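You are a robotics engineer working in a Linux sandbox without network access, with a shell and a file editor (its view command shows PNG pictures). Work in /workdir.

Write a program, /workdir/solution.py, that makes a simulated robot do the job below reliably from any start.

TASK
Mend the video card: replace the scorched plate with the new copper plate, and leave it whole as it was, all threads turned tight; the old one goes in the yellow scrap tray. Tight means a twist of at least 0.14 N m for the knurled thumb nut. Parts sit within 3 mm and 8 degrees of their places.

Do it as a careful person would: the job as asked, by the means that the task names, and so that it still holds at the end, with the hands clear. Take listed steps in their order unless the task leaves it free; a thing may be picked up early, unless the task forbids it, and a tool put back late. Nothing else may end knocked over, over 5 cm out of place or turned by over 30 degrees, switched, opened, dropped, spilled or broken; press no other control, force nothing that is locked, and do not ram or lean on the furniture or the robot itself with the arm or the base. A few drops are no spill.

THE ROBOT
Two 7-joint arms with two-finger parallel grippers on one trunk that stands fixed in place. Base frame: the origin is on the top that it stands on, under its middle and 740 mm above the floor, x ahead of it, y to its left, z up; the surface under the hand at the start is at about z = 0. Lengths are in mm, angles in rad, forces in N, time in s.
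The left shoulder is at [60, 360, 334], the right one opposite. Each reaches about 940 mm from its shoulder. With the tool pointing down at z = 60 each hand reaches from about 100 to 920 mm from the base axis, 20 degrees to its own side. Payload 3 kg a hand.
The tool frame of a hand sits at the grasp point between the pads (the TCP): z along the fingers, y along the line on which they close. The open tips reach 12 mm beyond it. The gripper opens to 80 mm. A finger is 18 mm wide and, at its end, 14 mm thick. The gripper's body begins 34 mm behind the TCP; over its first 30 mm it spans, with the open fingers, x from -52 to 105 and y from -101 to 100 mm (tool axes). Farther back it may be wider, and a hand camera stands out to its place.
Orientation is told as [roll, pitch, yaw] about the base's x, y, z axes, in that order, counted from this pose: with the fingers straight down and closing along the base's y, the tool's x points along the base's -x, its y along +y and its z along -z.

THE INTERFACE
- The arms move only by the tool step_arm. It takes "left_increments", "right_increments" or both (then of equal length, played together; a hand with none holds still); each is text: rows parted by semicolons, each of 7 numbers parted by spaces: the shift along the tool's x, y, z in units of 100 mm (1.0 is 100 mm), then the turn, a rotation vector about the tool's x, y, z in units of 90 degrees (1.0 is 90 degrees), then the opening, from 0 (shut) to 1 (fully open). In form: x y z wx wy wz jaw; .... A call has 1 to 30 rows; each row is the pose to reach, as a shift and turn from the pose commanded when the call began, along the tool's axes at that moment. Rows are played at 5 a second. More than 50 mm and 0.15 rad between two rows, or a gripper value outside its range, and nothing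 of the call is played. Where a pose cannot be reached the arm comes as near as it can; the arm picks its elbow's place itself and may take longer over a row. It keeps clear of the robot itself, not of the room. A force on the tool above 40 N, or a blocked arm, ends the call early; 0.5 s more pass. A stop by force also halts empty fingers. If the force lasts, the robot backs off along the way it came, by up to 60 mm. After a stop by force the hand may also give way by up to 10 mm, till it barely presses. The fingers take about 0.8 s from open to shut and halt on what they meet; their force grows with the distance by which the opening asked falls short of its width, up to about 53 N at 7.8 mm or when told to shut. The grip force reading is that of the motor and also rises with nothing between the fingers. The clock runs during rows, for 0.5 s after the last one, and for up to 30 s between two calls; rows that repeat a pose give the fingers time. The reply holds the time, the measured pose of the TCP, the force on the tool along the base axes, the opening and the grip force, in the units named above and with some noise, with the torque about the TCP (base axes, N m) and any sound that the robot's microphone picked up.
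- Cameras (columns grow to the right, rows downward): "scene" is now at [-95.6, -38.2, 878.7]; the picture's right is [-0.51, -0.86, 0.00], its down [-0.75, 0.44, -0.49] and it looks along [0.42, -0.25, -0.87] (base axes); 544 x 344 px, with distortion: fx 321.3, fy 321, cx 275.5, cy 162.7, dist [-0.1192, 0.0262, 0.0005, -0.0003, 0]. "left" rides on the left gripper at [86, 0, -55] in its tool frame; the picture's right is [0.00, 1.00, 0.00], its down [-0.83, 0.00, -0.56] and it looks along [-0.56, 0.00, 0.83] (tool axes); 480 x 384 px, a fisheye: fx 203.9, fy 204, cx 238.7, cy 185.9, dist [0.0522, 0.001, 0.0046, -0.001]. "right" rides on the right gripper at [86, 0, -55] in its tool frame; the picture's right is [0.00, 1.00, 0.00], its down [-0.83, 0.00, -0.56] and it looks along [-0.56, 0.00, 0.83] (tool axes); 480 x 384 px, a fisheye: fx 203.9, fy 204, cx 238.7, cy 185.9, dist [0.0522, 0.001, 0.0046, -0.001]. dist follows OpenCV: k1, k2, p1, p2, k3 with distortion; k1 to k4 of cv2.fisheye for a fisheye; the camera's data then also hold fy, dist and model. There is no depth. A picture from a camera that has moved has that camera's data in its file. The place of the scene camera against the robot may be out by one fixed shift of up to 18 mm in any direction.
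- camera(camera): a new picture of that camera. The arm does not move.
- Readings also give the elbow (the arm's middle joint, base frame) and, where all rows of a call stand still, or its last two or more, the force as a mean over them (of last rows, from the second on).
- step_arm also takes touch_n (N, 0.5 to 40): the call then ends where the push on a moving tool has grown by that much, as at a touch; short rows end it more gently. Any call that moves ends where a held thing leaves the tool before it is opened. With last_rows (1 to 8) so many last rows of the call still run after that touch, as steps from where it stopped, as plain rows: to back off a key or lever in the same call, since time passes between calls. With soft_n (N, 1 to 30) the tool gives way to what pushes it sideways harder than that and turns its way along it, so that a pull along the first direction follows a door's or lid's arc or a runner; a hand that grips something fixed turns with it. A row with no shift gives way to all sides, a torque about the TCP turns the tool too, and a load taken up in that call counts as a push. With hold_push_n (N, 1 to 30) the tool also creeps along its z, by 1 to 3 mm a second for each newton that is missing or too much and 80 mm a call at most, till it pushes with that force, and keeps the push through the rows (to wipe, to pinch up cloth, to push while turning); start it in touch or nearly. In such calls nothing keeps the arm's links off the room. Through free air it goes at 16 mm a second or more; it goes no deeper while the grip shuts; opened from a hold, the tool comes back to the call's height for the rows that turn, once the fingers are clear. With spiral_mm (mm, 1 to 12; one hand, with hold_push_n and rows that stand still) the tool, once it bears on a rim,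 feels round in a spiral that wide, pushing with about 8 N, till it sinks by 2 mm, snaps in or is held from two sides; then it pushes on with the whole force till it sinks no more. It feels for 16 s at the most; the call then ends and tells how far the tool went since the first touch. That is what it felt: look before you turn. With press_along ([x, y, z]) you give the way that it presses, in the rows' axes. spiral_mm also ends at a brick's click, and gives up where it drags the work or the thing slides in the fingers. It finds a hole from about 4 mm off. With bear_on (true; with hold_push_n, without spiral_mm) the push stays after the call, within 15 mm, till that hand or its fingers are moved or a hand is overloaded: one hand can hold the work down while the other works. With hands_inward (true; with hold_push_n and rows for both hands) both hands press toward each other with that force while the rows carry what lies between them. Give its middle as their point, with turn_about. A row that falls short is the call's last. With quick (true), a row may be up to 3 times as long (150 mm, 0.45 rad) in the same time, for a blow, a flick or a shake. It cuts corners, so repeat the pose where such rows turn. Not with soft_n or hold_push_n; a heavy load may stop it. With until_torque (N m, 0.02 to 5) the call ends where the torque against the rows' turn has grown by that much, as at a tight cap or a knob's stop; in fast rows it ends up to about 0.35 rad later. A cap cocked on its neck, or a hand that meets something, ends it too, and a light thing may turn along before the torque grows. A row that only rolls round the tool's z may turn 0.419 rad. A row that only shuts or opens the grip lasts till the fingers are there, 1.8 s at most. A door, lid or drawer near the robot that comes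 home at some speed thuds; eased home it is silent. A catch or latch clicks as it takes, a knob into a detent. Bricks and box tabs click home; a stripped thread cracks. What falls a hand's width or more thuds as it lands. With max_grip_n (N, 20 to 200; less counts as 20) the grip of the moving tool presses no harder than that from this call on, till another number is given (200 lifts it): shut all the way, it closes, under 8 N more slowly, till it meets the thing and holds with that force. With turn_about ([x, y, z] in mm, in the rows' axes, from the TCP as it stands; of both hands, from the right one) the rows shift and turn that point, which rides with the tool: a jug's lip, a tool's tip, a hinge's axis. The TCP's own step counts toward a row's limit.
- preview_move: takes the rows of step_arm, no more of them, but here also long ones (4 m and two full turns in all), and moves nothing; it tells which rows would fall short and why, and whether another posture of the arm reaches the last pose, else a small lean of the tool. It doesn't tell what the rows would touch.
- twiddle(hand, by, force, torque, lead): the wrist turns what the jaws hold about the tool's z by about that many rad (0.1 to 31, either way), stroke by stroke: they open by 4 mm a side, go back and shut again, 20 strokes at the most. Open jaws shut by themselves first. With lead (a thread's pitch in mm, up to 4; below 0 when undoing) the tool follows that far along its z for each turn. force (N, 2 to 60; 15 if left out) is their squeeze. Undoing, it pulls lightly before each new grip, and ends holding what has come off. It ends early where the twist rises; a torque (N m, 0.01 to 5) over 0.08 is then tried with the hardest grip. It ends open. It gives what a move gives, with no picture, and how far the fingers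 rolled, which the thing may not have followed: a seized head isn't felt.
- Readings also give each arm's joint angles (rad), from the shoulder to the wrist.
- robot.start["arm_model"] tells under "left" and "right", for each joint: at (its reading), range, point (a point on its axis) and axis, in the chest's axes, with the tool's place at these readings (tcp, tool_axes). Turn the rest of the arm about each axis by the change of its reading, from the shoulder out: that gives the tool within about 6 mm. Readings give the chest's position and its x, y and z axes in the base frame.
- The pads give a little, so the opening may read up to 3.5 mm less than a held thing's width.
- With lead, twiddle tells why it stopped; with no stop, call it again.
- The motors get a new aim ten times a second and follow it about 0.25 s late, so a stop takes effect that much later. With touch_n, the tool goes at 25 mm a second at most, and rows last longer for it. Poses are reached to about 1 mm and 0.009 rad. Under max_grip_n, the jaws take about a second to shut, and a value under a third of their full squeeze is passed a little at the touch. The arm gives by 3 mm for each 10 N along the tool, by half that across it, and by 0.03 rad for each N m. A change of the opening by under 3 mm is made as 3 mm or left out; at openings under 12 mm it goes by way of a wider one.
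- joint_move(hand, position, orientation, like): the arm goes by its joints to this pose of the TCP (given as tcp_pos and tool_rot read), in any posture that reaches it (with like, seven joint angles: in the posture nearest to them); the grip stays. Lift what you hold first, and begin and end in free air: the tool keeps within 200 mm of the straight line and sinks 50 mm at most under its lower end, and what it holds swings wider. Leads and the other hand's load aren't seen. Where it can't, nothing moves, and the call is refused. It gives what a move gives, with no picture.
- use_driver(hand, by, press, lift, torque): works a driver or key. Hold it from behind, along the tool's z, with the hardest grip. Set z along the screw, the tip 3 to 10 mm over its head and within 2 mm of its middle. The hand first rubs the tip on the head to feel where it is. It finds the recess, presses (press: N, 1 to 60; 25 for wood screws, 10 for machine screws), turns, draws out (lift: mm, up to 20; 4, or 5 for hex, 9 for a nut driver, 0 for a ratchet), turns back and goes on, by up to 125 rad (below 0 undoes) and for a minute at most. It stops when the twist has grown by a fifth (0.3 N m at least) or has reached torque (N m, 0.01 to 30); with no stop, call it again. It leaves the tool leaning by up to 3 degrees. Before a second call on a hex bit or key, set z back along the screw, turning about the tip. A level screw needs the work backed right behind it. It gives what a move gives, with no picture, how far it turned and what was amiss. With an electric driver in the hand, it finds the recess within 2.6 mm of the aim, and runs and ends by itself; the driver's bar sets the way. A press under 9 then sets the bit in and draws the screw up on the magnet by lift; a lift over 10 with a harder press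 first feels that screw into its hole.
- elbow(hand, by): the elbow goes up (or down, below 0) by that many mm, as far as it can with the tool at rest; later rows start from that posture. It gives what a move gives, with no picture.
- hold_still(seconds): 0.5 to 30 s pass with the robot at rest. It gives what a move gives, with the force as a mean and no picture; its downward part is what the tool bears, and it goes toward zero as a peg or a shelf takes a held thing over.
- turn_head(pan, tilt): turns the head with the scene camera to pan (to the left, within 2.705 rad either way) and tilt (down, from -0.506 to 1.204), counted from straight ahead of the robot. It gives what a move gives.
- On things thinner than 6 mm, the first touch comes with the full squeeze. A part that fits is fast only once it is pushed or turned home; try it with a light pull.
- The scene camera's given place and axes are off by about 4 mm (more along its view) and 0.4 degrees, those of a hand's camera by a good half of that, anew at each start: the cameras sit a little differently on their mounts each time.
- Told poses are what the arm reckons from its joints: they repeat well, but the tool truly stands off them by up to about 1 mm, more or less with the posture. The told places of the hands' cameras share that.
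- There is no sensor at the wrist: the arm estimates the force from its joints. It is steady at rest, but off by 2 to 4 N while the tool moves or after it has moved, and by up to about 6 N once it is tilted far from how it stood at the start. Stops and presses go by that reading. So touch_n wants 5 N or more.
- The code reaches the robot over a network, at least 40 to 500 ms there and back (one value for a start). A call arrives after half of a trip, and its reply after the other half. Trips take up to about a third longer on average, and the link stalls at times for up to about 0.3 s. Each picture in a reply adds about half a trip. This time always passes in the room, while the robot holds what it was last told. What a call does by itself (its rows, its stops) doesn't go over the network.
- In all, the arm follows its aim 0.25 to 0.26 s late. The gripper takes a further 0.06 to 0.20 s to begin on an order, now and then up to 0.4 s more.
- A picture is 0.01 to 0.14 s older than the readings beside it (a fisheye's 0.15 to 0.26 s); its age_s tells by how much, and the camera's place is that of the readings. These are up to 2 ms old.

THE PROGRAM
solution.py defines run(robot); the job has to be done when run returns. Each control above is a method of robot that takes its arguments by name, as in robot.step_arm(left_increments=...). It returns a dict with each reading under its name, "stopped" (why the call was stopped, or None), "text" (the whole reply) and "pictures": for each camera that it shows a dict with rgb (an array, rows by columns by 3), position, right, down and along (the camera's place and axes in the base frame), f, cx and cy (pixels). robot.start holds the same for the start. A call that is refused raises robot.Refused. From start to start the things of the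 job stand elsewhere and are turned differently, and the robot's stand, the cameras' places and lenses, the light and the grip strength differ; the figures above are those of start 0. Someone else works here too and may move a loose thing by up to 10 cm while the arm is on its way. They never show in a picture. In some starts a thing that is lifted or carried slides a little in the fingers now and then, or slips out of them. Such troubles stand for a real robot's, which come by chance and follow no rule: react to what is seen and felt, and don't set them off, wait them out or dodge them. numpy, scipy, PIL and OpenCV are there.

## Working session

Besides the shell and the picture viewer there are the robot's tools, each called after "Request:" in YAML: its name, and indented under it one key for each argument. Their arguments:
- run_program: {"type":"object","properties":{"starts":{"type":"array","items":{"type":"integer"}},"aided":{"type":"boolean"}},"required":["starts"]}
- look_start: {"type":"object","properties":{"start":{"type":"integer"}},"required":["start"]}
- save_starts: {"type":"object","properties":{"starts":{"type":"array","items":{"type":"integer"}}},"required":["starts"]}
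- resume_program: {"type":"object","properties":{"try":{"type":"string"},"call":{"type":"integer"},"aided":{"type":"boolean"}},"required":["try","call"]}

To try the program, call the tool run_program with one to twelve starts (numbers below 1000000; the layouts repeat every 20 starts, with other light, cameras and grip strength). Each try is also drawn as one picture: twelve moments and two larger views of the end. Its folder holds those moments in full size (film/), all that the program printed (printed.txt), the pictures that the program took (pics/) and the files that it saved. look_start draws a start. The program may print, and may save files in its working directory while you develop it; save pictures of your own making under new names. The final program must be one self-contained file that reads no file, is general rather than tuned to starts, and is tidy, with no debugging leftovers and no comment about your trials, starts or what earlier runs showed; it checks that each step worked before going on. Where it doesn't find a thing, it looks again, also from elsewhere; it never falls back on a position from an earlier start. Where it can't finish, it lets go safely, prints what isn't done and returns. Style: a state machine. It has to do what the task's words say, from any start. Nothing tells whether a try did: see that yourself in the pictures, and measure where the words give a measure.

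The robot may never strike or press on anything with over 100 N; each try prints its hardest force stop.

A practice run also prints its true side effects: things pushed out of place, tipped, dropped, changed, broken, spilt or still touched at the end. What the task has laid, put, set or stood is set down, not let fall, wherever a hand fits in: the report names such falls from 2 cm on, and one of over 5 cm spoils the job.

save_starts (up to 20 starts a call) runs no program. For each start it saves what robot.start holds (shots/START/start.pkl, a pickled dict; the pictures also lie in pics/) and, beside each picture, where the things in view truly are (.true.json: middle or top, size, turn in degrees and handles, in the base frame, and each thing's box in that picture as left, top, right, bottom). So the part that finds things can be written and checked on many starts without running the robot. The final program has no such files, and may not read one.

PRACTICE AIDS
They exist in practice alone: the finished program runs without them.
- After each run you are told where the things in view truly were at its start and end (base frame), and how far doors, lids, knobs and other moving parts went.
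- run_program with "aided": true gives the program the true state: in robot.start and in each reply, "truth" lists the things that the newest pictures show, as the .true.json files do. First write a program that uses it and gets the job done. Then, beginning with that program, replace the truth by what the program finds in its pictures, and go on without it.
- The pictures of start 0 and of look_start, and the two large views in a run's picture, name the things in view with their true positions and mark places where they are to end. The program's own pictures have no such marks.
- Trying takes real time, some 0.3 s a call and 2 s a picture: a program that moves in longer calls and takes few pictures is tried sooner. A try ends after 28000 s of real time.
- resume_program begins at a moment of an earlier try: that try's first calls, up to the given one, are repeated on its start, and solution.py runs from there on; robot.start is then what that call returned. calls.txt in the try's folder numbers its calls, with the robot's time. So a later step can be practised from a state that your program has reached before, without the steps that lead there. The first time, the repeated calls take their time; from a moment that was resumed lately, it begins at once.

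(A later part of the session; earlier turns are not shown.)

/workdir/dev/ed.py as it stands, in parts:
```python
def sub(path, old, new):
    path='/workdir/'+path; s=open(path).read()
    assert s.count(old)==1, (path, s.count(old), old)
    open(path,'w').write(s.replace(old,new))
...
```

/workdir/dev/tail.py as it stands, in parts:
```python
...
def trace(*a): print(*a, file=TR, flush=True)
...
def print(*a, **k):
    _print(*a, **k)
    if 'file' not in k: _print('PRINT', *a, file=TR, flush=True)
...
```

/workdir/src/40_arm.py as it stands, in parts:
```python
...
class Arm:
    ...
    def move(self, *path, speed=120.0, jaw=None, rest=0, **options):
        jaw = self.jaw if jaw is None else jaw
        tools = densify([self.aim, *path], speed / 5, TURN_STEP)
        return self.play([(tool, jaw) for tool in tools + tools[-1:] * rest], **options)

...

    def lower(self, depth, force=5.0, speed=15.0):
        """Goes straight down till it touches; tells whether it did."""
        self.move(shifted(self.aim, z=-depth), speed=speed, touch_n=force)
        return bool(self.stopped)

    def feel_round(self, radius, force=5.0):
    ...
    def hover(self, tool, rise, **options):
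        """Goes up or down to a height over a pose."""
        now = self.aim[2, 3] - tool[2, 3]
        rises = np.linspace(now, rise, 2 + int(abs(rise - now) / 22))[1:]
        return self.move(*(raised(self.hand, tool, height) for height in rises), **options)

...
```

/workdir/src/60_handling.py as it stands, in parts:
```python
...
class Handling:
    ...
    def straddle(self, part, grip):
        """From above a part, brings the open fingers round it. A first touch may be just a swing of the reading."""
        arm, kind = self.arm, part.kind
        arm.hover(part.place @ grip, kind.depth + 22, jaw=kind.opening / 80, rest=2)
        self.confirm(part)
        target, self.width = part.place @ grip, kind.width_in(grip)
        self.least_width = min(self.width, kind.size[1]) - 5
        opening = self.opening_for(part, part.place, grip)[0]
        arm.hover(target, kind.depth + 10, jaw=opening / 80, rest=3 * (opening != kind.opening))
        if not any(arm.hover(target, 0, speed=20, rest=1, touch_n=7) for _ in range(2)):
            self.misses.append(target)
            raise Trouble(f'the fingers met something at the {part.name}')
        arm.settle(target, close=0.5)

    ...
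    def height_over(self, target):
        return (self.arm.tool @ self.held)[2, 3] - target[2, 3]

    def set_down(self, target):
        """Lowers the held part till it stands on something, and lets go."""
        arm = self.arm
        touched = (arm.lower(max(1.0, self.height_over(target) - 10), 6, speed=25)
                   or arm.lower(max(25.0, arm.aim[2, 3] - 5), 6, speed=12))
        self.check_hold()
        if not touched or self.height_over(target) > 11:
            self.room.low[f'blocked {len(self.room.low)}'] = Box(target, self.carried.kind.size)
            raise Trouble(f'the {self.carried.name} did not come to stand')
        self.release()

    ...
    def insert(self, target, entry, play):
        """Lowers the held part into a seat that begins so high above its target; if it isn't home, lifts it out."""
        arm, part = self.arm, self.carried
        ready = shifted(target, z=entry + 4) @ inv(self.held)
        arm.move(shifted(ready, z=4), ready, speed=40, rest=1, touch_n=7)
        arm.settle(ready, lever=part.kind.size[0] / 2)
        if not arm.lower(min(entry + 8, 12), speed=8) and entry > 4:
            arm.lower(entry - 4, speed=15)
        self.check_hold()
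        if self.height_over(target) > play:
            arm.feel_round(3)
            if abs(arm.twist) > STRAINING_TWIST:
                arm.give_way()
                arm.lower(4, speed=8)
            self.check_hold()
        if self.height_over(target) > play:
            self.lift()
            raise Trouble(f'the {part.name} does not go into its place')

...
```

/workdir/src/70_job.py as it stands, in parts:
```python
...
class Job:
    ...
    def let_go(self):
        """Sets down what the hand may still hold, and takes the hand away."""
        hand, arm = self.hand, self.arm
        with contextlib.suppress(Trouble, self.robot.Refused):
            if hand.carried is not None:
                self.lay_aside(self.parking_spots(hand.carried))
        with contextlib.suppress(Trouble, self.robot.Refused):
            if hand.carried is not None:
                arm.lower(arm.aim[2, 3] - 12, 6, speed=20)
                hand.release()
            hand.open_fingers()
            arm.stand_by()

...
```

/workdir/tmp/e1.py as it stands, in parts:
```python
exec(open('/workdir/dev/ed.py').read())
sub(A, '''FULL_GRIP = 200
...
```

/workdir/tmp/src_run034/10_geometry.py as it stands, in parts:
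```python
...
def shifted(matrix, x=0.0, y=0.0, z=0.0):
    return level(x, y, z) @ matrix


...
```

```bash
cd /workdir && sed -n 296,305p runs/034_start104/trace.txt | cut -c1-420; echo; sed -n 1818,1830p runs/033_start35/trace.txt | cut -c1-520; python3 - <<'E'
import glob,re
from collections import Counter
for d in sorted(glob.glob('/workdir/runs/034*')):
    st=''
    L=open(d+'/trace.txt').read().split('\n')
    for i,l in enumerate(L):
        if l.startswith('=='): st=l[3:]
        m=re.search(r'passed its limit at (\d+)',l)
        if m:
            print(d[14:],i+1,m.group(1),st.split(' t')[0],'|',l.split('  st')[0].strip()[:190], re.search(r'row \d+',l.split('stopped')[-1]).group(0) if 'row' in l.split('stopped')[-1] else '')
E
```

```text
  slide 0.96 [ 13.61  -0.    -7.74 179.09   0.    18.06]
   #241 t504 l rows3 {'touch_n': 7} [267.2, 201.5, 87.6] [-0.003, 0.206, 0.787] F [1.0, -0.5, -2.1] Mz 0.08 w 57.6 [-0.57 -0.77  1.51  2.99  1.46  0.98  0.37]  
   #242 t506 l rows3  [267.9, 201.5, 86.9] [0.003, 0.199, 0.789] F [2.1, -0.5, -2.5] Mz 0.01 w 57.6 [-0.57 -0.77  1.52  2.98  1.46  0.98  0.38]  
   #243 t507 l rows3  [267.4, 202.0, 87.2] [0.003, 0.199, 0.789] F [1.7, -1.2, -2.2] Mz 0.05 w 57.6 [-0.57 -0.77  1.51  2.99  1.46  0.98  0.38]  
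   #244 t508 l rows3  [267.7, 202.0, 87.1] [-0.003, 0.204, 0.787] F [1.4, 0.7, -2.0] Mz 0.14 w 57.6 [-0.57 -0.76  1.51  2.99  1.46  0.97  0.36]  
   #245 t509 l rows3  [267.6, 201.7, 87.3] [-0.003, 0.204, 0.786] F [1.8, -0.3, -2.9] Mz 0.16 w 57.6 [-0.57 -0.76  1.51  2.99  1.46  0.97  0.37]  
   #246 t511 l rows8 {'touch_n': 5.0} [267.6, 202.2, 74.9] [-0.003, 0.203, 0.786] F [1.6, 0.4, -1.7] Mz 0.15 w 57.6 [-0.64 -0.76  1.59  2.97  1.52  0.95  0.33]  
   #247 t515 l rows14 {'touch_n': 5.0} [267.6, 202.2, 37.7] [-0.003, 0.203, 0.786] F [1.4, -0.6, -0.2] Mz 0.12 w 57.6 [-0.85 -0.76  1.85  2.92  1.68  0.92  0.22]  stops so far: 1, the hardest at 63 N | stopped in row 14 (left hand): the force on the tool passed its limit at 63 N (the readings are from after the stop); the commanded pose is now the measured one
  insert True over 0.02 [-0.37 -0.37  0.02  0.17 -0.11 -0.09]
   #248 t516 l rows3  [267.6, 202.2, 37.7] [-0.003, 0.203, 0.786] F [1.5, -0.4, 0.1] Mz 0.13 w 79.6 [-0.85 -0.76  1.85  2.92  1.68  0.92  0.22]  stops so far: 1, the hardest at 63 N

  fit NEW_PLATE 1 [221.01 -78.28  44.47   0.38   0.05  59.94] q0.94 moved [ 0.04 -0.81  0.18 -0.06 -0.14 -0.25]
  slide 0.23 [  10.34    0.      8.99 -180.     -0.      0.09]
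  plans 3 0.2s [-1.55 -0.46  2.42  2.5  -2.31 -0.41 -0.92] slack -3.5
   #636 t1292 r rows17  [33.8, -130.5, 61.3] [-0.001, 0.0, -0.792] F [0.6, -0.5, -2.2] Mz -0.1 w 39.0 [-0.96 -0.25  2.43  2.76 -2.43 -0.25 -1.56]  stops so far: 12
   #637 picture 49 copper [27.0, -124.0, 49.0] y135.0 t0
  fit NEW_PLATE 1 [  28.63 -122.55   53.      0.09   -0.03  134.4 ] q0.90 moved [-1.04 -1.91  0.7  -0.05 -0.01 -0.22]
  slide 1.26 [  10.34    0.      8.99 -180.     -0.      0.09]
   #638 t1294 r rows5 {'touch_n': 7} [33.8, -130.3, 36.0] [-0.001, -0.002, -0.792] F [0.4, 0.1, -1.8] Mz 0.03 w 39.0 [-1.31 -0.29  2.74  2.78 -2.27 -0.15 -1.77]  stops so far: 12
   #639 t1295 r rows3  [33.5, -129.9, 36.4] [-0.004, -0.002, -0.782] F [0.0, 0.3, -1.7] Mz -0.01 w 39.0 [-1.3  -0.29  2.73  2.77 -2.27 -0.15 -1.78]  stops so far: 12
   #640 t1296 r rows7 {'touch_n': 5.0} [33.2, -129.9, 32.3] [-0.004, -0.002, -0.782] F [-0.2, 0.4, 0.4] Mz 0.05 w 39.0 [-1.37 -0.3   2.79  2.77 -2.27 -0.13 -1.8 ]  stops so far: 12 | stopped in row 4 (right hand): the force on the tool changed by as much as was asked; the commanded pose now lies on the row's line, as far along as the tool got
   #641 t1299 r rows3 {'hold_push_n': 5.0, 'spiral_mm': 3} [31.6, -130.0, 32.0] [-0.005, 0.0, -0.784] F [-0.9, -0.7, 1.3] Mz -0.08 w 39.0 [-1.38 -0.3   2.8   2.77 -2.26 -0.13 -1.8 ]  the right tool went since the first touch: [-1.1, 0.1, 0.1] | stops so far: 13, the hardest at 92 N | stopped in row 3 (right hand): the force on the tool passed its limit at 92 N (the readings are from after the stop); the commanded pose is now the measured o
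  insert False over 3.01 [ 1.34  1.43  3.01  0.29 -0.06  0.15]
PRINT Trouble at "fit the copper plate": the copper plate does not go into its place.
034_start104 303 63 SEAT_COOLER heat sink left | #247 t515 l rows14 {'touch_n': 5.0} [267.6, 202.2, 37.7] [-0.003, 0.203, 0.786] F [1.4, -0.6, -0.2] Mz 0.12 w 57.6 [-0.85 -0.76  1.85  2.92  1.68  0.92  0.22] row 14
034_start12 296 40 FIT_NEW_PLATE copper plate left | #220 t486 l rows5 {'touch_n': 7} [188.6, 34.2, 31.0] [0.002, 0.202, -1.403] F [-1.5, -0.9, -0.5] Mz 0.11 w 46.0 [-0.01  0.6   1.    2.63 -1.06  0.68  0.56] row 5
034_start12 373 40 SEAT_COOLER heat sink left | #278 t589 l rows14 {'touch_n': 5.0} [194.7, 71.2, 37.7] [0.002, 0.149, -1.571] F [-0.6, -1.1, -2.6] Mz 0.13 w 57.7 [ 0.59  0.22  0.42  2.82 -0.62  0.29  0.05] row 14
034_start15 140 40 UNDO_NUT first nut right | #129 t291 r rows8 {'max_grip_n': 32} [86.9, -65.4, 73.6] [0.0, -0.251, 1.962] F [1.0, 0.7, 1.1] Mz 0.03 w 18.2 [ 0.12  0.28  0.9   2.83 -2.03  0.01  1.05] row 1
034_start15 835 40 RECOVER shroud right | #678 t1422 r rows15 {'touch_n': 6} [-245.0, -232.8, 30.4] [-0.002, 0.146, 2.875] F [0.9, -0.7, 0.8] Mz 0.09 w 57.3 [ 0.95 -0.62  2.1   2.7   1.18  0.61 -0.92] row 6
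034_start5 1553 40 RECOVER second nut left | #358 t859 l rows11 {'touch_n': 6} [346.3, 236.1, 19.4] [0.002, 0.0, -1.04] F [0.0, -1.5, -1.7] Mz 0.05 w 23.8 [-0.14  0.56  0.76  2.58  1.9  -0.4  -2.43] row 6
```

```bash
cd /workdir && sed -n '367,412p;791,832p' runs/034_start15/trace.txt | grep -v "^  fit" | sed -E 's/F \[[^]]*\] Mz \S+ //; s/stops so far.*//' | cut -c1-200
```

```text
== PARK_COOLER shroud right t785
  plans 15 6.5s [ 0.22 -0.33  1.42  2.79 -2.51 -0.36  0.27] slack 5.4
   #344 t803 r joint_move  [-250.1, -298.1, 136.1] [-0.049, 0.23, -0.466] w 38.4 [ 1.5   0.21  1.7   2.7   2.26 -0.36  1.31] dev 0.01 
   #345 t805 r joint_move  [-280.7, -277.4, 138.8] [-0.241, 0.274, -1.035] w 38.4 [ 1.27  0.04  1.9   2.69  2.25 -0.18  1.88] dev 0.07 
   #346 t806 r joint_move  [-284.0, -220.2, 113.9] [-0.077, 0.384, -0.41] w 38.4 [ 1.24 -0.22  1.78  2.76  1.9   0.18  1.58] dev 0.01 
   #347 t808 r joint_move  [-256.9, -181.9, 113.1] [0.061, 0.305, 0.195] w 38.4 [ 1.28 -0.46  1.57  2.82  1.61  0.53  1.22] dev 0.04 
   #348 t809 r joint_move  [-203.6, -166.5, 134.5] [0.035, 0.178, 0.684] w 38.4 [ 1.33 -0.73  1.36  2.88  1.32  0.9   0.86] dev 0.04 
   #349 t811 r joint_move  [-142.6, -116.4, 206.1] [0.066, 0.084, 0.927] w 38.4 [ 1.3  -0.92  1.05  2.89  1.03  1.09  0.57] dev 0.02 
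   #350 t812 r joint_move  [-63.8, -104.5, 274.1] [0.042, 0.014, 1.147] w 38.4 [ 1.33 -1.03  0.69  2.91  0.67  1.22  0.32] dev 0.01 
   #351 t814 r joint_move  [22.3, -127.2, 325.2] [0.009, -0.004, 1.351] w 38.4 [ 1.31 -1.17  0.36  2.92  0.35  1.38  0.04] dev 0.01 
   #352 t816 r joint_move  [22.1, -127.3, 324.7] [-0.002, -0.005, 2.702] w 38.4 [ 1.34 -1.16  0.34  2.92  0.32  1.37 -1.28] dev 0.03 
   #353 t819 r joint_move  [33.3, -148.9, 325.7] [0.134, -0.04, -2.278] w 38.4 [ 1.24 -1.18  0.42  2.89  0.3   1.51 -2.65] dev 0.04 
   #354 t820 r joint_move  [22.3, -126.9, 325.0] [-0.006, 0.002, -2.229] w 38.4 [ 1.31 -1.17  0.36  2.92  0.35  1.38 -2.66] dev 0.01 
   #355 t822 r joint_move  [64.5, -83.7, 343.5] [-0.006, 0.0, -2.229] w 38.4 [ 1.2  -0.97  0.3   2.8   0.26  1.29 -2.75] dev 0.01 
   #356 t823 r joint_move  [122.7, -54.7, 282.7] [0.178, 0.021, -2.508] w 38.4 [ 1.   -0.69  0.44  2.78  0.14  1.11 -2.51] dev 0.05 
   #357 t824 r joint_move  [162.3, -38.8, 214.3] [0.281, 0.035, -2.693] w 38.4 [ 0.75 -0.42  0.63  2.75  0.04  0.94 -2.31] dev 0.04 
   #358 t826 r joint_move  [174.1, -27.7, 147.5] [0.269, 0.009, -2.856] w 38.4 [ 0.47 -0.17  0.85  2.73 -0.03  0.75 -2.1 ] dev 0.00 
   #359 t827 r joint_move  [206.1, 20.5, 168.0] [0.192, 0.399, -2.817] w 38.4 [ 0.34 -0.19  0.99  2.71 -0.56  0.56 -1.63] dev 0.02 
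   #360 t829 r joint_move  [190.7, 60.8, 180.8] [-0.012, 0.616, -2.782] w 38.4 [ 0.25 -0.2   1.07  2.69 -1.1   0.36 -1.15] dev 0.02 
   #361 t830 r joint_move  [150.8, 66.7, 173.0] [-0.197, 0.634, -2.718] w 38.4 [ 0.13 -0.21  1.19  2.68 -1.64  0.17 -0.67] dev 0.02 
   #362 t832 r joint_move  [122.4, 25.3, 150.7] [-0.229, 0.498, -2.601] w 38.4 [ 0.03 -0.22  1.28  2.68 -2.13 -0.03 -0.25] dev 0.06 
   #363 t834 r joint_move  [134.3, -47.5, 136.0] [-0.087, 0.328, -2.503] w 38.4 [-0.11 -0.26  1.4   2.67 -2.62 -0.24  0.17] dev 0.12 
   #364 t835 r joint_move  [134.2, -114.6, 130.3] [-0.024, 0.105, -2.505] w 38.4 [-0.21 -0.21  1.36  2.73 -2.67 -0.39  0.09] dev 0.04 
   #365 t836 r joint_move  [56.2, -126.8, 122.4] [-0.07, -0.002, -2.431] w 38.4 [ 0.02 -0.13  1.35  2.77 -2.65 -0.4   0.21] dev 0.03 
   #366 t837 r joint_move  [-12.2, -161.4, 117.1] [-0.094, -0.126, -2.344] w 38.4 [ 0.24 -0.02  1.34  2.82 -2.66 -0.39  0.34] dev 0.02 
   #367 t839 r joint_move  [23.9, -123.1, 115.0] [-0.004, 0.147, -2.358] w 38.4 [ 0.22 -0.35  1.4   2.81 -2.45 -0.37  0.2 ] dev 0.08 
   #369 t840 r rows4  [23.9, -123.4, 87.9] [-0.002, 0.147, -2.358] w 80.0 [-0.06 -0.29  1.67  2.82 -2.38 -0.27  0.1 ]  
   #370 picture 14 sink [24.0, -123.0, 30.0] y45.0 t0; fan [1.0, -147.0, 42.0] y45.0 t0; fan [48.0, -100.0, 42.0] y45.0 t0; shroud [24.0, -123.0, 38.0] y45.0 t0
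   #371 t842 r rows1  [23.2, -123.0, 74.9] [0.0, 0.148, -2.349] w 80.0 [-0.23 -0.27  1.82  2.83 -2.31 -0.21  0.02]  
   #372 t844 r rows7 {'touch_n': 7} [23.3, -123.1, 54.2] [0.0, 0.148, -2.351] w 80.0 [-0.62 -0.23  2.18  2.85 -2.2  -0.1  -0.15]  
   #373 t846 r rows3 {'max_grip_n': 20} [23.3, -123.2, 54.2] [0.0, 0.148, -2.351] w 57.5 [-0.62 -0.23  2.18  2.85 -2.2  -0.1  -0.15]  
   #374 t848 r rows3 {'max_grip_n': 200} [23.3, -123.2, 54.2] [0.0, 0.148, -2.351] w 57.3 [-0.62 -0.23  2.18  2.85 -2.2  -0.1  -0.15]  
   #375 t851 r rows12 {'touch_n': 14, 'max_grip_n': 200} [23.4, -123.6, 107.4] [0.0, 0.148, -2.351] w 57.3 [ 0.15 -0.35  1.46  2.81 -2.4  -0.35  0.13]  
   #376 picture 15 sink [24.0, -123.0, 30.0] y45.0 t0; fan [1.0, -147.0, 42.0] y45.0 t0; fan [48.0, -100.0, 42.0] y45.0 t0; shroud [24.0, -123.0, 91.0] y45.0 t0
  slide 1.20 [ -0.31   0.     2.18 179.51   0.    13.31]
  plans 3 0.8s [ 0.15 -0.35  1.46  2.81 -2.4  -0.35  0.13] slack 5.5
   #378 t857 r rows19  [-219.9, -218.4, 68.8] [0.002, 0.149, -2.353] w 57.3 [ 0.53 -0.65  2.04  2.48 -2.25 -0.56  1.06]  
   #379 t859 r rows6 {'touch_n': 6} [-220.3, -218.2, 41.4] [0.0, 0.149, -2.353] w 57.3 [ 0.44 -0.68  2.15  2.48 -2.17 -0.51  0.98]  
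   #380 t861 r rows16 {'touch_n': 6} [-220.6, -217.8, 31.7] [0.0, 0.149, -2.354] w 57.3 [ 0.4  -0.69  2.18  2.48 -2.14 -0.49  0.95]  
   #381 t862 r rows3  [-220.6, -217.8, 31.7] [0.0, 0.149, -2.353] w 80.0 [ 0.4  -0.69  2.18  2.48 -2.14 -0.49  0.95]  
   #382 t865 r rows10  [-220.6, -218.3, 115.1] [0.0, 0.149, -2.354] w 80.0 [ 0.51 -0.43  2.13  2.42 -2.72 -0.57  1.52]  
   #383 picture 16 sink [24.0, -123.0, 30.0] y45.0 t0; fan [1.0, -147.0, 42.0] y45.0 t0; fan [48.0, -100.0, 42.0] y45.0 t0; shroud [-219.0, -218.0, 15.0] y45.0 t0
== PARK_COOLER heat sink right t865
== SEAT_COOLER shroud right t1324
  plans 0 1.1s
  plans 82 0.8s [ 1.56 -0.57  1.5   2.86  0.87  0.62 -1.69] slack 22.1
   #643 t1336 r joint_move  [23.6, -122.7, 114.3] [0.002, 0.148, -2.353] w 79.6 [ 0.2  -0.32  1.44  2.79 -2.54 -0.36  0.3 ] dev 0.03 
   #644 t1338 r joint_move  [-11.7, -161.2, 117.2] [-0.094, -0.129, -2.347] w 79.6 [ 0.23 -0.01  1.36  2.81 -2.68 -0.39  0.37] dev 0.04 
   #645 t1339 r joint_move  [56.9, -127.0, 122.7] [-0.074, -0.005, -2.428] w 79.6 [ 0.01 -0.13  1.35  2.77 -2.64 -0.4   0.19] dev 0.05 
   #646 t1340 r joint_move  [134.1, -113.8, 130.7] [-0.023, 0.103, -2.501] w 79.6 [-0.21 -0.19  1.38  2.72 -2.72 -0.39  0.15] dev 0.02 
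   #647 t1341 r joint_move  [135.0, -47.0, 136.3] [-0.082, 0.325, -2.501] w 79.6 [-0.13 -0.26  1.42  2.66 -2.62 -0.24  0.17] dev 0.11 
   #648 t1343 r joint_move  [122.5, 25.3, 150.3] [-0.23, 0.498, -2.604] w 79.6 [ 0.03 -0.21  1.28  2.68 -2.13 -0.02 -0.25] dev 0.05 
   #649 t1344 r joint_move  [151.8, 66.6, 172.2] [-0.199, 0.628, -2.721] w 79.6 [ 0.14 -0.2   1.17  2.68 -1.64  0.18 -0.68] dev 0.03 
   #650 t1346 r joint_move  [192.0, 60.6, 180.1] [-0.011, 0.614, -2.78] w 79.6 [ 0.27 -0.18  1.05  2.69 -1.11  0.37 -1.15] dev 0.03 
   #651 t1348 r joint_move  [206.4, 19.8, 167.4] [0.188, 0.401, -2.817] w 79.6 [ 0.34 -0.19  0.98  2.71 -0.56  0.55 -1.62] dev 0.01 
   #652 t1349 r joint_move  [173.8, -27.2, 146.9] [0.267, 0.004, -2.855] w 79.6 [ 0.47 -0.17  0.85  2.73 -0.03  0.75 -2.11] dev 0.00 
   #653 t1351 r joint_move  [162.6, -39.5, 213.7] [0.276, 0.04, -2.7] w 79.6 [ 0.74 -0.43  0.64  2.75  0.05  0.93 -2.3 ] dev 0.03 
   #654 t1352 r joint_move  [122.7, -54.2, 282.0] [0.181, 0.028, -2.505] w 79.6 [ 0.95 -0.71  0.49  2.78  0.17  1.11 -2.54] dev 0.01 
   #655 t1353 r joint_move  [64.1, -84.2, 343.5] [-0.002, 0.002, -2.229] w 79.6 [ 1.19 -0.97  0.31  2.8   0.27  1.3  -2.76] dev 0.00 
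   #656 t1354 r joint_move  [22.4, -126.7, 324.5] [-0.002, 0.002, -2.231] w 79.6 [ 1.34 -1.16  0.34  2.92  0.32  1.37 -2.63] dev 0.02 
   #657 t1356 r joint_move  [33.5, -148.2, 325.8] [0.129, -0.04, -2.279] w 79.6 [ 1.24 -1.18  0.42  2.89  0.3   1.51 -2.65] dev 0.03 
   #658 t1358 r joint_move  [21.8, -126.1, 324.4] [0.0, -0.002, 2.7] w 79.6 [ 1.33 -1.16  0.35  2.92  0.33  1.37 -1.29] dev 0.01 
   #659 t1361 r joint_move  [22.2, -126.3, 324.8] [0.009, -0.003, 1.353] w 79.6 [ 1.31 -1.17  0.36  2.92  0.35  1.37  0.04] dev 0.01 
   #660 t1362 r joint_move  [-63.8, -104.9, 273.4] [0.038, 0.016, 1.149] w 79.6 [ 1.33 -1.03  0.69  2.91  0.67  1.22  0.33] dev 0.01 
   #661 t1364 r joint_move  [-142.3, -117.0, 205.9] [0.061, 0.082, 0.927] w 79.6 [ 1.3  -0.92  1.05  2.89  1.02  1.09  0.58] dev 0.02 
   #662 t1365 r joint_move  [-203.8, -166.3, 134.0] [0.04, 0.176, 0.683] w 79.6 [ 1.32 -0.74  1.37  2.88  1.33  0.9   0.85] dev 0.03 
   #663 t1368 r joint_move  [-214.0, -197.8, 121.1] [-0.007, 0.031, 2.281] w 79.6 [ 1.42 -0.72  1.46  2.86  1.15  0.82 -0.45] dev 0.05 
   #664 t1371 r joint_move  [-239.3, -235.0, 114.6] [-0.003, 0.15, -2.36] w 79.6 [ 1.57 -0.53  1.48  2.87  0.8   0.58 -1.64] dev 0.06 
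   #666 t1373 r rows5  [-239.1, -235.2, 64.0] [-0.003, 0.15, -2.363] w 79.6 [ 1.12 -0.43  1.96  2.84  0.89  0.36 -1.69]  
   #667 picture 57 sink [24.0, -123.0, 30.0] y45.0 t0; fan [0.0, -146.0, 42.0] y45.0 t0; fan [47.0, -100.0, 42.0] y45.0 t0; shroud [-219.0, -218.0, 15.0] y45.0 t0
   #668 t1374 r rows1  [-238.3, -235.1, 52.1] [-0.003, 0.15, -2.363] w 79.6 [ 1.01 -0.44  2.09  2.82  0.95  0.33 -1.73]  
   #669 t1376 r rows7 {'touch_n': 7} [-238.5, -235.9, 30.6] [-0.005, 0.15, -2.363] w 79.6 [ 0.84 -0.48  2.28  2.78  1.08  0.29 -1.83]  
   #670 t1378 r rows3 {'max_grip_n': 20} [-238.4, -236.0, 30.5] [-0.005, 0.148, -2.363] w 57.5 [ 0.84 -0.48  2.29  2.78  1.08  0.29 -1.83]  
   #671 t1380 r rows3 {'max_grip_n': 200} [-238.3, -236.0, 30.5] [-0.003, 0.148, -2.363] w 57.3 [ 0.84 -0.48  2.29  2.78  1.08  0.29 -1.83]  
   #672 t1382 r rows9 {'touch_n': 14, 'max_grip_n': 200} [-238.0, -236.1, 68.4] [-0.003, 0.148, -2.363] w 57.3 [ 1.16 -0.41  1.92  2.85  0.84  0.36 -1.66]  
   #673 picture 58 sink [24.0, -123.0, 30.0] y45.0 t0; fan [0.0, -146.0, 42.0] y45.0 t0; fan [47.0, -100.0, 42.0] y45.0 t0; shroud [-219.0, -218.0, 53.0] y45.0 t0
  slide 1.33 [ 24.47   0.     5.17 179.51   0.    13.31]
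  plans 0 0.0s
   #674 t1384 r rows3  [-238.6, -235.8, 114.7] [-0.003, 0.15, -2.363] w 57.3 [ 1.59 -0.48  1.45  2.88  0.74  0.55 -1.6 ]  
  plans 2 0.1s [ 0.39 -0.3   1.38  2.81 -2.63 -0.35  0.51] slack 4.9
PRINT Trouble at "put the heat sink and the shroud back": the arm found no way.
== RECOVER shroud right t1384
  plans 4 0.1s [ 1.59 -0.48  1.45  2.88  0.74  0.55 -1.6 ] slack 20.1
```

```bash
cd /workdir && cat > tmp/e2.py <<'E'
exec(open('/workdir/dev/ed.py').read())
sub(A, '''    def lower(self, depth, force=5.0, speed=15.0):
        """Goes straight down till it touches; tells whether it did."""
        self.move(shifted(self.aim, z=-depth), speed=speed, touch_n=force)
        return bool(self.stopped)
''', '''    def lower(self, depth, force=5.0, free=0.0):
        """Goes straight down till it touches, slowly after the stretch that should be free; tells whether it did."""
        for stretch, speed in ((free, 16), (depth - max(free, 0.0), 8)):
            if stretch > 0:
                self.move(shifted(self.aim, z=-stretch), speed=speed, touch_n=force)
                if self.stopped:
                    return True
        return False
''')
sub(H, '''        touched = (arm.lower(max(1.0, self.height_over(target) - 10), 6, speed=25)
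                   or arm.lower(max(25.0, arm.aim[2, 3] - 5), 6, speed=12))
''', '''        height = self.height_over(target)
        touched = arm.lower(max(height + 15, arm.aim[2, 3] - 5), 6, free=height - 10)
''')
sub(H, '''        if not arm.lower(min(entry + 8, 12), speed=8) and entry > 4:
            arm.lower(entry - 4, speed=15)
''', '''        if not arm.lower(min(entry + 8, 12)):
            arm.lower(entry - 4, free=entry - 18)
''')
sub(H, "arm.lower(4, speed=8)", "arm.lower(4)")
sub(H, "arm.hover(target, 0, speed=20, rest=1, touch_n=7)", "arm.hover(target, 0, speed=15, rest=1, touch_n=7)")
sub(J, "arm.lower(arm.aim[2, 3] - 12, 6, speed=20)", "arm.lower(arm.aim[2, 3] - 12, 6)")
E
python3 tmp/e2.py; grep -n "lower(" src/*.py; cat src/50_vision.py
```

```text
src/40_arm.py:107:    def lower(self, depth, force=5.0, free=0.0):
src/60_handling.py:221:            arm.lower(arm.aim[2, 3] - start[2, 3] + 1)
src/60_handling.py:286:        touched = arm.lower(max(height + 15, arm.aim[2, 3] - 5), 6, free=height - 10)
src/60_handling.py:311:        if not arm.lower(min(entry + 8, 12)):
src/60_handling.py:312:            arm.lower(entry - 4, free=entry - 18)
src/60_handling.py:318:                arm.lower(4)
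src/70_job.py:84:                getattr(self, state.name.lower())()
src/70_job.py:107:                arm.lower(arm.aim[2, 3] - 12, 6)
# ----------------------------------------------------------------------------- seeing

HAND_CAMERA = np.array([86.0, 0.0, -55.0])


class View:
    """A picture with its camera's model. A hand's view also knows the tool's pose and the opening.

    Its value is the brightness as a multiple of the picture's usual one.
    """

    def __init__(self, picture, lens_shift=np.zeros(6), tool=None, width=80.0, white=np.ones(3)):
        self.told = level(*picture['position'])
        axes = np.array([picture['right'], picture['down'], picture['along']], float).T
        self.told[:3, :3] = Rotation.from_matrix(axes).as_matrix()
        self.focal = np.array([picture['f'], picture.get('fy', picture['f'])], float)
        self.centre = np.array([picture['cx'], picture['cy']], float)
        self.dist = np.array(picture['dist'], float)
        self.fisheye = picture['model'] == 'fisheye'
        self.tool, self.width = tool, width
        self.rgb = cv2.GaussianBlur(np.asarray(picture['rgb'] / white, np.float32), (0, 0), 0.7)
        self.hue, self.saturation, value = cv2.split(cv2.cvtColor(self.rgb, cv2.COLOR_RGB2HSV))
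        self.value = value / np.median(value[value > 25])
        self.correct(lens_shift)

    def correct(self, lens_shift):
        self.camera = self.told @ pose(lens_shift[:3], lens_shift[3:])
        self.eye = self.camera[:3, 3]

    def bend(self, radius):
        """The lens's factor on an angle from the axis (fisheye) or on its tangent."""
        terms = self.dist if self.fisheye else self.dist[[0, 1, 4]]
        return 1 + sum(k * radius ** (2 * i + 2) for i, k in enumerate(terms))

    def project(self, points):
        local = (np.asarray(points, float) - self.eye) @ self.camera[:3, :3]
        sideways = norm(local[..., :2], axis=-1, keepdims=True) + 1e-9
        angle = np.arctan2(sideways, local[..., 2:])
        radius = angle if self.fisheye else np.tan(np.minimum(angle, 1.0))
        return local[..., :2] / sideways * radius * self.bend(radius) * self.focal + self.centre

    def on_plane(self, pixels, z):
        flat = (np.asarray(pixels, float) - self.centre) / self.focal
        radius = bent = norm(flat, axis=-1, keepdims=True) + 1e-9
        for _ in range(10):
            radius = bent / self.bend(radius)
        angle = radius if self.fisheye else np.arctan(radius)
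        ray = np.concatenate([flat / bent * np.sin(angle), np.cos(angle)], -1) @ self.camera[:3, :3].T
        return self.eye + ray * (self.eye[2] - z) / np.maximum(-ray[..., 2:], 0.02)

    def shows(self, points):
        """Which points lie in the picture and are not hidden by the camera's own hand."""
        pixels = self.project(points)
        shown = ((pixels > 3) & (pixels < np.array(self.rgb.shape[1::-1]) - 4)).all(-1)
        if self.tool is None:
            return shown
        shown &= norm(pixels - self.centre, axis=-1) < 228
        ray = carry(inv(self.tool), points) - HAND_CAMERA
        shown &= ray[..., 2] > -0.37 * ray[..., 0]
        for x in (11, 0, -11):
            share = (x - HAND_CAMERA[0]) / np.minimum(ray[..., 0], -1e-6)
            y, z = np.abs(share * ray[..., 1]) - self.width / 2, HAND_CAMERA[2] + share * ray[..., 2]
            shown &= ~((share < 1.05) & (z < 15) & (y > -3) & (y < 26 - 0.6 * z))
        return shown

    def sample(self, image, pixels):
        grid = np.asarray(pixels, np.float32).reshape(-1, 2)
        rows = np.resize(grid, (len(grid) // 1024 + 1, 1024, 2))
        values = cv2.remap(np.asarray(image, np.float32), rows, None, cv2.INTER_LINEAR, borderMode=cv2.BORDER_REPLICATE)
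        return values.reshape(-1, *image.shape[2:])[:len(grid)].reshape(np.shape(pixels)[:-1] + image.shape[2:])


def white_of(picture):
    """A hand camera's colour cast, from the white body of the hand at the bottom of its picture."""
    body = np.median(picture['rgb'][-40:-10, 150:330].reshape(-1, 3), 0) + 1.0
    return body / body.mean()


def colour_at(views, colour, points):
    """For each view and point: 1 where it has the colour, 0 where not, nan where it isn't shown."""
    return np.array([np.where(view.shows(points), view.sample(colour(view), view.project(points)), np.nan)
                     for view in views])


def mean_of(values, axis=None, least=1):
    """The mean of what is known, and 0 where too little is."""
    known = np.isfinite(values).sum(axis)
    return np.where(known >= least, np.nansum(values, axis) / np.maximum(known, 1), 0.0)


def hue_within(view, middle, spread):
    return np.abs(wrap(view.hue - middle, 360)) < spread


def red(view):
    return hue_within(view, 2, 12) & (view.saturation > 0.36) & (view.value > 0.3)


def copper(view):
    return hue_within(view, 23, 8) & (view.saturation > 0.46) & (view.value > 0.55)


def brown(view):
    return hue_within(view, 22, 18) & (view.saturation > 0.15) & (view.value < 0.95)


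def yellow(view):
    return hue_within(view, 42, 9) & (view.saturation > 0.6) & (view.value > 0.3)


def blue(view):
    return hue_within(view, 204, 20) & (view.saturation > 0.28) & (view.value > 0.2)


def deep_blue(view):
    return hue_within(view, 219, 14) & (view.saturation > 0.36) & (view.value > 0.3)


def wood(view):
    return hue_within(view, 39, 9) & (np.abs(view.saturation - 0.44) < 0.16) & (view.value > 0.6)


def pink(view):
    return hue_within(view, 337, 27) & (np.abs(view.saturation - 0.2) < 0.1) & (view.value > 0.6)


def bare(view):
    return blue(view) | wood(view)


def pale(view):
    return (view.saturation < 0.22) & (view.value > 0.6)


def paper(view):
    return (view.saturation < 0.27) * np.clip(view.value / 0.7, 0, 1) ** 2


def redness(view):
    return view.rgb[..., 0] - view.rgb[..., 1]


def warmth(view):
    return view.rgb[..., 0] - view.rgb[..., 2]


def yellowness(view):
    return (view.rgb[..., 0] + view.rgb[..., 1]) / 2 - 2 * view.rgb[..., 2]


def whiteness(view):
    return view.rgb.min(-1)


def darkness(view):
    return -view.rgb.max(-1)


def any_colour(view):
    return view.rgb


def rectangle(length, width, spacing):
    """Points round a rectangle, its corners left out, with their outward normals."""
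    rim = []
    for normal, reach, span in (((1, 0), length, width), ((-1, 0), length, width),
                                ((0, 1), width, length), ((0, -1), width, length)):
        for along in np.linspace(-span / 2, span / 2, round(span / spacing) + 2)[1:-1]:
            rim.append((normal[0] * reach / 2 + normal[1] * along, normal[1] * reach / 2 + normal[0] * along, *normal))
    return np.array(rim)


def circle(x, radius, count, outward=1):
    angles = (np.arange(count) + 0.5) * 2 * math.pi / count
    cos, sin = np.cos(angles), np.sin(angles)
    return np.stack([x + radius * cos, radius * sin, outward * cos, outward * sin], -1)


def wall(rim, top, foot):
    """Rows (x, y, normal x, normal y, top, foot) of an upright wall; facing the camera it is seen to end at its foot."""
    return np.column_stack([rim, np.tile([top, foot], (len(rim), 1))])


def walls_outline(walls, face):
    """The outline of a thing made of upright walls under a top of some size.

    An outline is a function of where the eye is. It gives points (nan if hidden), outward normals and tangents.
    """
    normals = np.column_stack([walls[:, 2:4], np.zeros(len(walls))])

    def outline(eye):
        facing = ((eye[:2] - walls[:, :2]) * walls[:, 2:4]).sum(-1) > 0
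        points = np.column_stack([walls[:, :2], np.where(facing, walls[:, 5], walls[:, 4])])
        at_top = points + (eye - points) * (points[:, 2:] / (points[:, 2:] - eye[2]))
        points[(points[:, 2] < 0) & (np.abs(at_top[:, :2]) < np.array(face) / 2).all(-1)] = np.nan
        return points, normals, np.cross(normals, (0, 0, 1))

    return outline


def outline_seen(kind, place, view):
    """The points, normals and tangents of what a view shows of a thing's outline; None if that is too little."""
    points, normals, tangents = kind.outline(carry(inv(place), view.eye))
    shown = view.shows(carry(place, np.nan_to_num(points))) & ~np.isnan(points[:, 2])
    return (points[shown], normals[shown], tangents[shown]) if shown.mean() >= 0.2 else None


def find_edges(view, image, place, points, normals, tangents, reach):
    """Where a grey image falls off across an outline, or a coloured one changes: pixels, normals and strengths."""
    pixels = view.project(carry(place, points))
    along = view.project(carry(place, points + 0.1 * tangents)) - pixels
    across = along[:, ::-1] * (1, -1) / (norm(along, axis=-1, keepdims=True) + 1e-9)
    outward = view.project(carry(place, points + 0.1 * normals)) - pixels
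    across *= np.where((across * outward).sum(-1, keepdims=True) < 0, -1, 1)
    width = np.clip(reach * view.focal[0] / norm(carry(place, points) - view.eye, axis=-1), 2, 30)[:, None]
    steps = np.arange(-math.ceil(width.max()) - 1.5, math.ceil(width.max()) + 2, 0.5)
    line = pixels[:, None] + steps[:, None] * across[:, None]
    profile = sum(view.sample(image, line + side * across[:, None, ::-1] * (1, -1)) for side in (-1, 0, 1)) / 3
    fall, steps = profile[:, :-4] - profile[:, 4:], steps[2:-2]
    if fall.ndim == 3:
        fall = norm(fall, axis=-1) / 2
    best = np.clip((fall * np.exp(-(steps / width) ** 2 / 2) * (np.abs(steps) <= width)).argmax(1), 1, len(steps) - 2)
    before, peak, after = (fall[np.arange(len(best)), best + i] for i in (-1, 0, 1))
    offset = steps[best] + 0.5 * np.clip((after - before) / np.maximum(4 * peak - 2 * before - 2 * after, 1e-3), -1, 1)
    return pixels + offset[:, None] * across, across, peak


LYING_FLAT = (30, 30, 1e-3, 1e-5, 1e-5, 0.5)
LEVEL_ANYWHERE = (30, 30, 30, 1e-5, 1e-5, 0.5)
ANY_POSE = (30, 30, 30, 0.3, 0.3, 0.5)
LENS_SPREAD = (3, 3, 3, 0.001, 0.001, 0.001)


def fit_outline(views, kind, channel, start, spread=LYING_FLAT, reach=8.0, frame=None, calibrate=False):
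    """Moves a thing's outline onto the edges in views. Gives its pose and the share of it that lies on edges.

    The spread tells how freely it shifts and turns, in its own frame or in the given one.
    With calibrate, the views' camera is corrected as well, and the correction is given third.
    """
    images = [channel(view) for view in views]
    spread = np.array(tuple(spread) + (LENS_SPREAD if calibrate else ()), float)
    change, frame = np.zeros(len(spread)), start if frame is None else frame

    def placed(values):
        for view in views if calibrate else ():
            view.correct(values[6:])
        return frame @ pose(values[:3], values[3:6]) @ inv(frame) @ start

    def misses(values):
        trial = placed(values)
        return np.concatenate([((view.project(carry(trial, points)) - pixels) * across).sum(-1)
                               for view, points, pixels, across, _ in found])

    for window in (reach, reach, reach / 2, reach / 4, 1.0, 0.7):
        place, found = placed(change), []
        for view, image in zip(views, images):
            seen = outline_seen(kind, place, view)
            if seen is not None:
                found.append((view, seen[0], *find_edges(view, image, place, *seen, window)))
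        if not found:
            return place, 0.0, change[6:]
        strength = np.concatenate([item[4] for item in found])
        trust = np.clip(strength / max(12.0, 0.6 * np.median(strength)), 0, 1) ** 2
        miss = misses(change)
        slope = np.stack([misses(change + 1e-4 * unit) - miss for unit in np.eye(len(change))], -1) / 1e-4 * spread
        step = np.zeros(len(change))
        for scale in np.geomspace(max(0.6, window), 0.6, 6):
            weight = trust / (1 + ((miss + slope @ step) / scale) ** 2) ** 2 / scale ** 2
            step = -np.linalg.solve(slope.T * weight @ slope + np.eye(len(step)), slope.T * weight @ miss + change / spread)
        change = change + step * spread
    ranges = np.concatenate([norm(carry(place, points) - view.eye, axis=-1) / view.focal[0] for view, points, *_ in found])
    on_edges = (np.abs(misses(change)) < np.maximum(1.0, 0.35 / ranges)) & (trust > 0.2)
    return placed(change), float(on_edges.mean()), change[6:]
```

```bash
cd /workdir && awk 'length>120{print FILENAME":"FNR": "$0}' src/*.py; python3 -m pyflakes --version 2>/dev/null; python3 -m pycodestyle --version 2>/dev/null; which ruff flake8 pylint
```

```text
src/30_planner.py:77:     """What a hand carries: its points in the tool's frame, the tool's pose while it is level, and how far it may lean."""
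src/30_planner.py:132:         points = carry_each([raised(hand, tool, rise) for rise in (1, 10, 20)], np.vstack([finger, finger * (1, -1, 1)]))
src/30_planner.py:197:                 found += [(loss, (posture, path, detail)) for loss, posture in zip(effort_to_get_there - merit, postures)]
src/30_planner.py:232:             between.append(postures_at(hand, pose(position, lean) @ level(0, 0, 0, 7 * chance.random()) @ load.upright, 0.1))
src/50_vision.py:180:     """Rows (x, y, normal x, normal y, top, foot) of an upright wall; facing the camera it is seen to end at its foot."""
src/50_vision.py:269:             step = -np.linalg.solve(slope.T * weight @ slope + np.eye(len(step)), slope.T * weight @ miss + change / spread)
src/50_vision.py:271:     ranges = np.concatenate([norm(carry(place, points) - view.eye, axis=-1) / view.focal[0] for view, points, *_ in found])
src/55_things.py:122:         face = np.array([grid(*(np.linspace(-side, side, 8) / 2 for side in size)) + (x, 0, 0) for x, *size in self.patches])
src/55_things.py:157:             scores.append(cv2.filter2D(seen, -1, (inside / inside.sum() - round_it / round_it.sum()).astype(np.float32)))
src/55_things.py:197:                  holds=((0, 17, 2.5, 0.72), (2, 17, 2.5, 0.62), (6, 17, -1.5, -0.42), (10, 17, 1, 0.3), (14, 17, 0, 0.0),
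src/60_handling.py:68:         """The plate's pocket has notches for the fingers only in the middle of two sides; elsewhere they stay above its rim."""
src/60_handling.py:325:         """Brings the open fingers round a nut with as much room to turn as can be had; gives the grip and the stroke."""
src/70_job.py:88:                 if self.troubles.count(self.troubles[-1]) > MOST_TROUBLES_IN_A_STEP or len(self.troubles) > MOST_TROUBLES:
src/70_job.py:147:         if not any(room.can_reach(other(hand), way_up(other(hand), part.place @ grip)[::-1]) for _, grip in part.kind.grips):
src/70_job.py:247:                 place = min((way for _, way in any_way_round(kind, [(0, found)])), key=lambda way: gap(way, part.place)[1])which: no ruff in (/usr/local/sbin:/usr/local/bin:/usr/sbin:/usr/bin:/sbin:/bin)
which: no flake8 in (/usr/local/sbin:/usr/local/bin:/usr/sbin:/usr/bin:/sbin:/bin)
which: no pylint in (/usr/local/sbin:/usr/local/bin:/usr/sbin:/usr/bin:/sbin:/bin)
```

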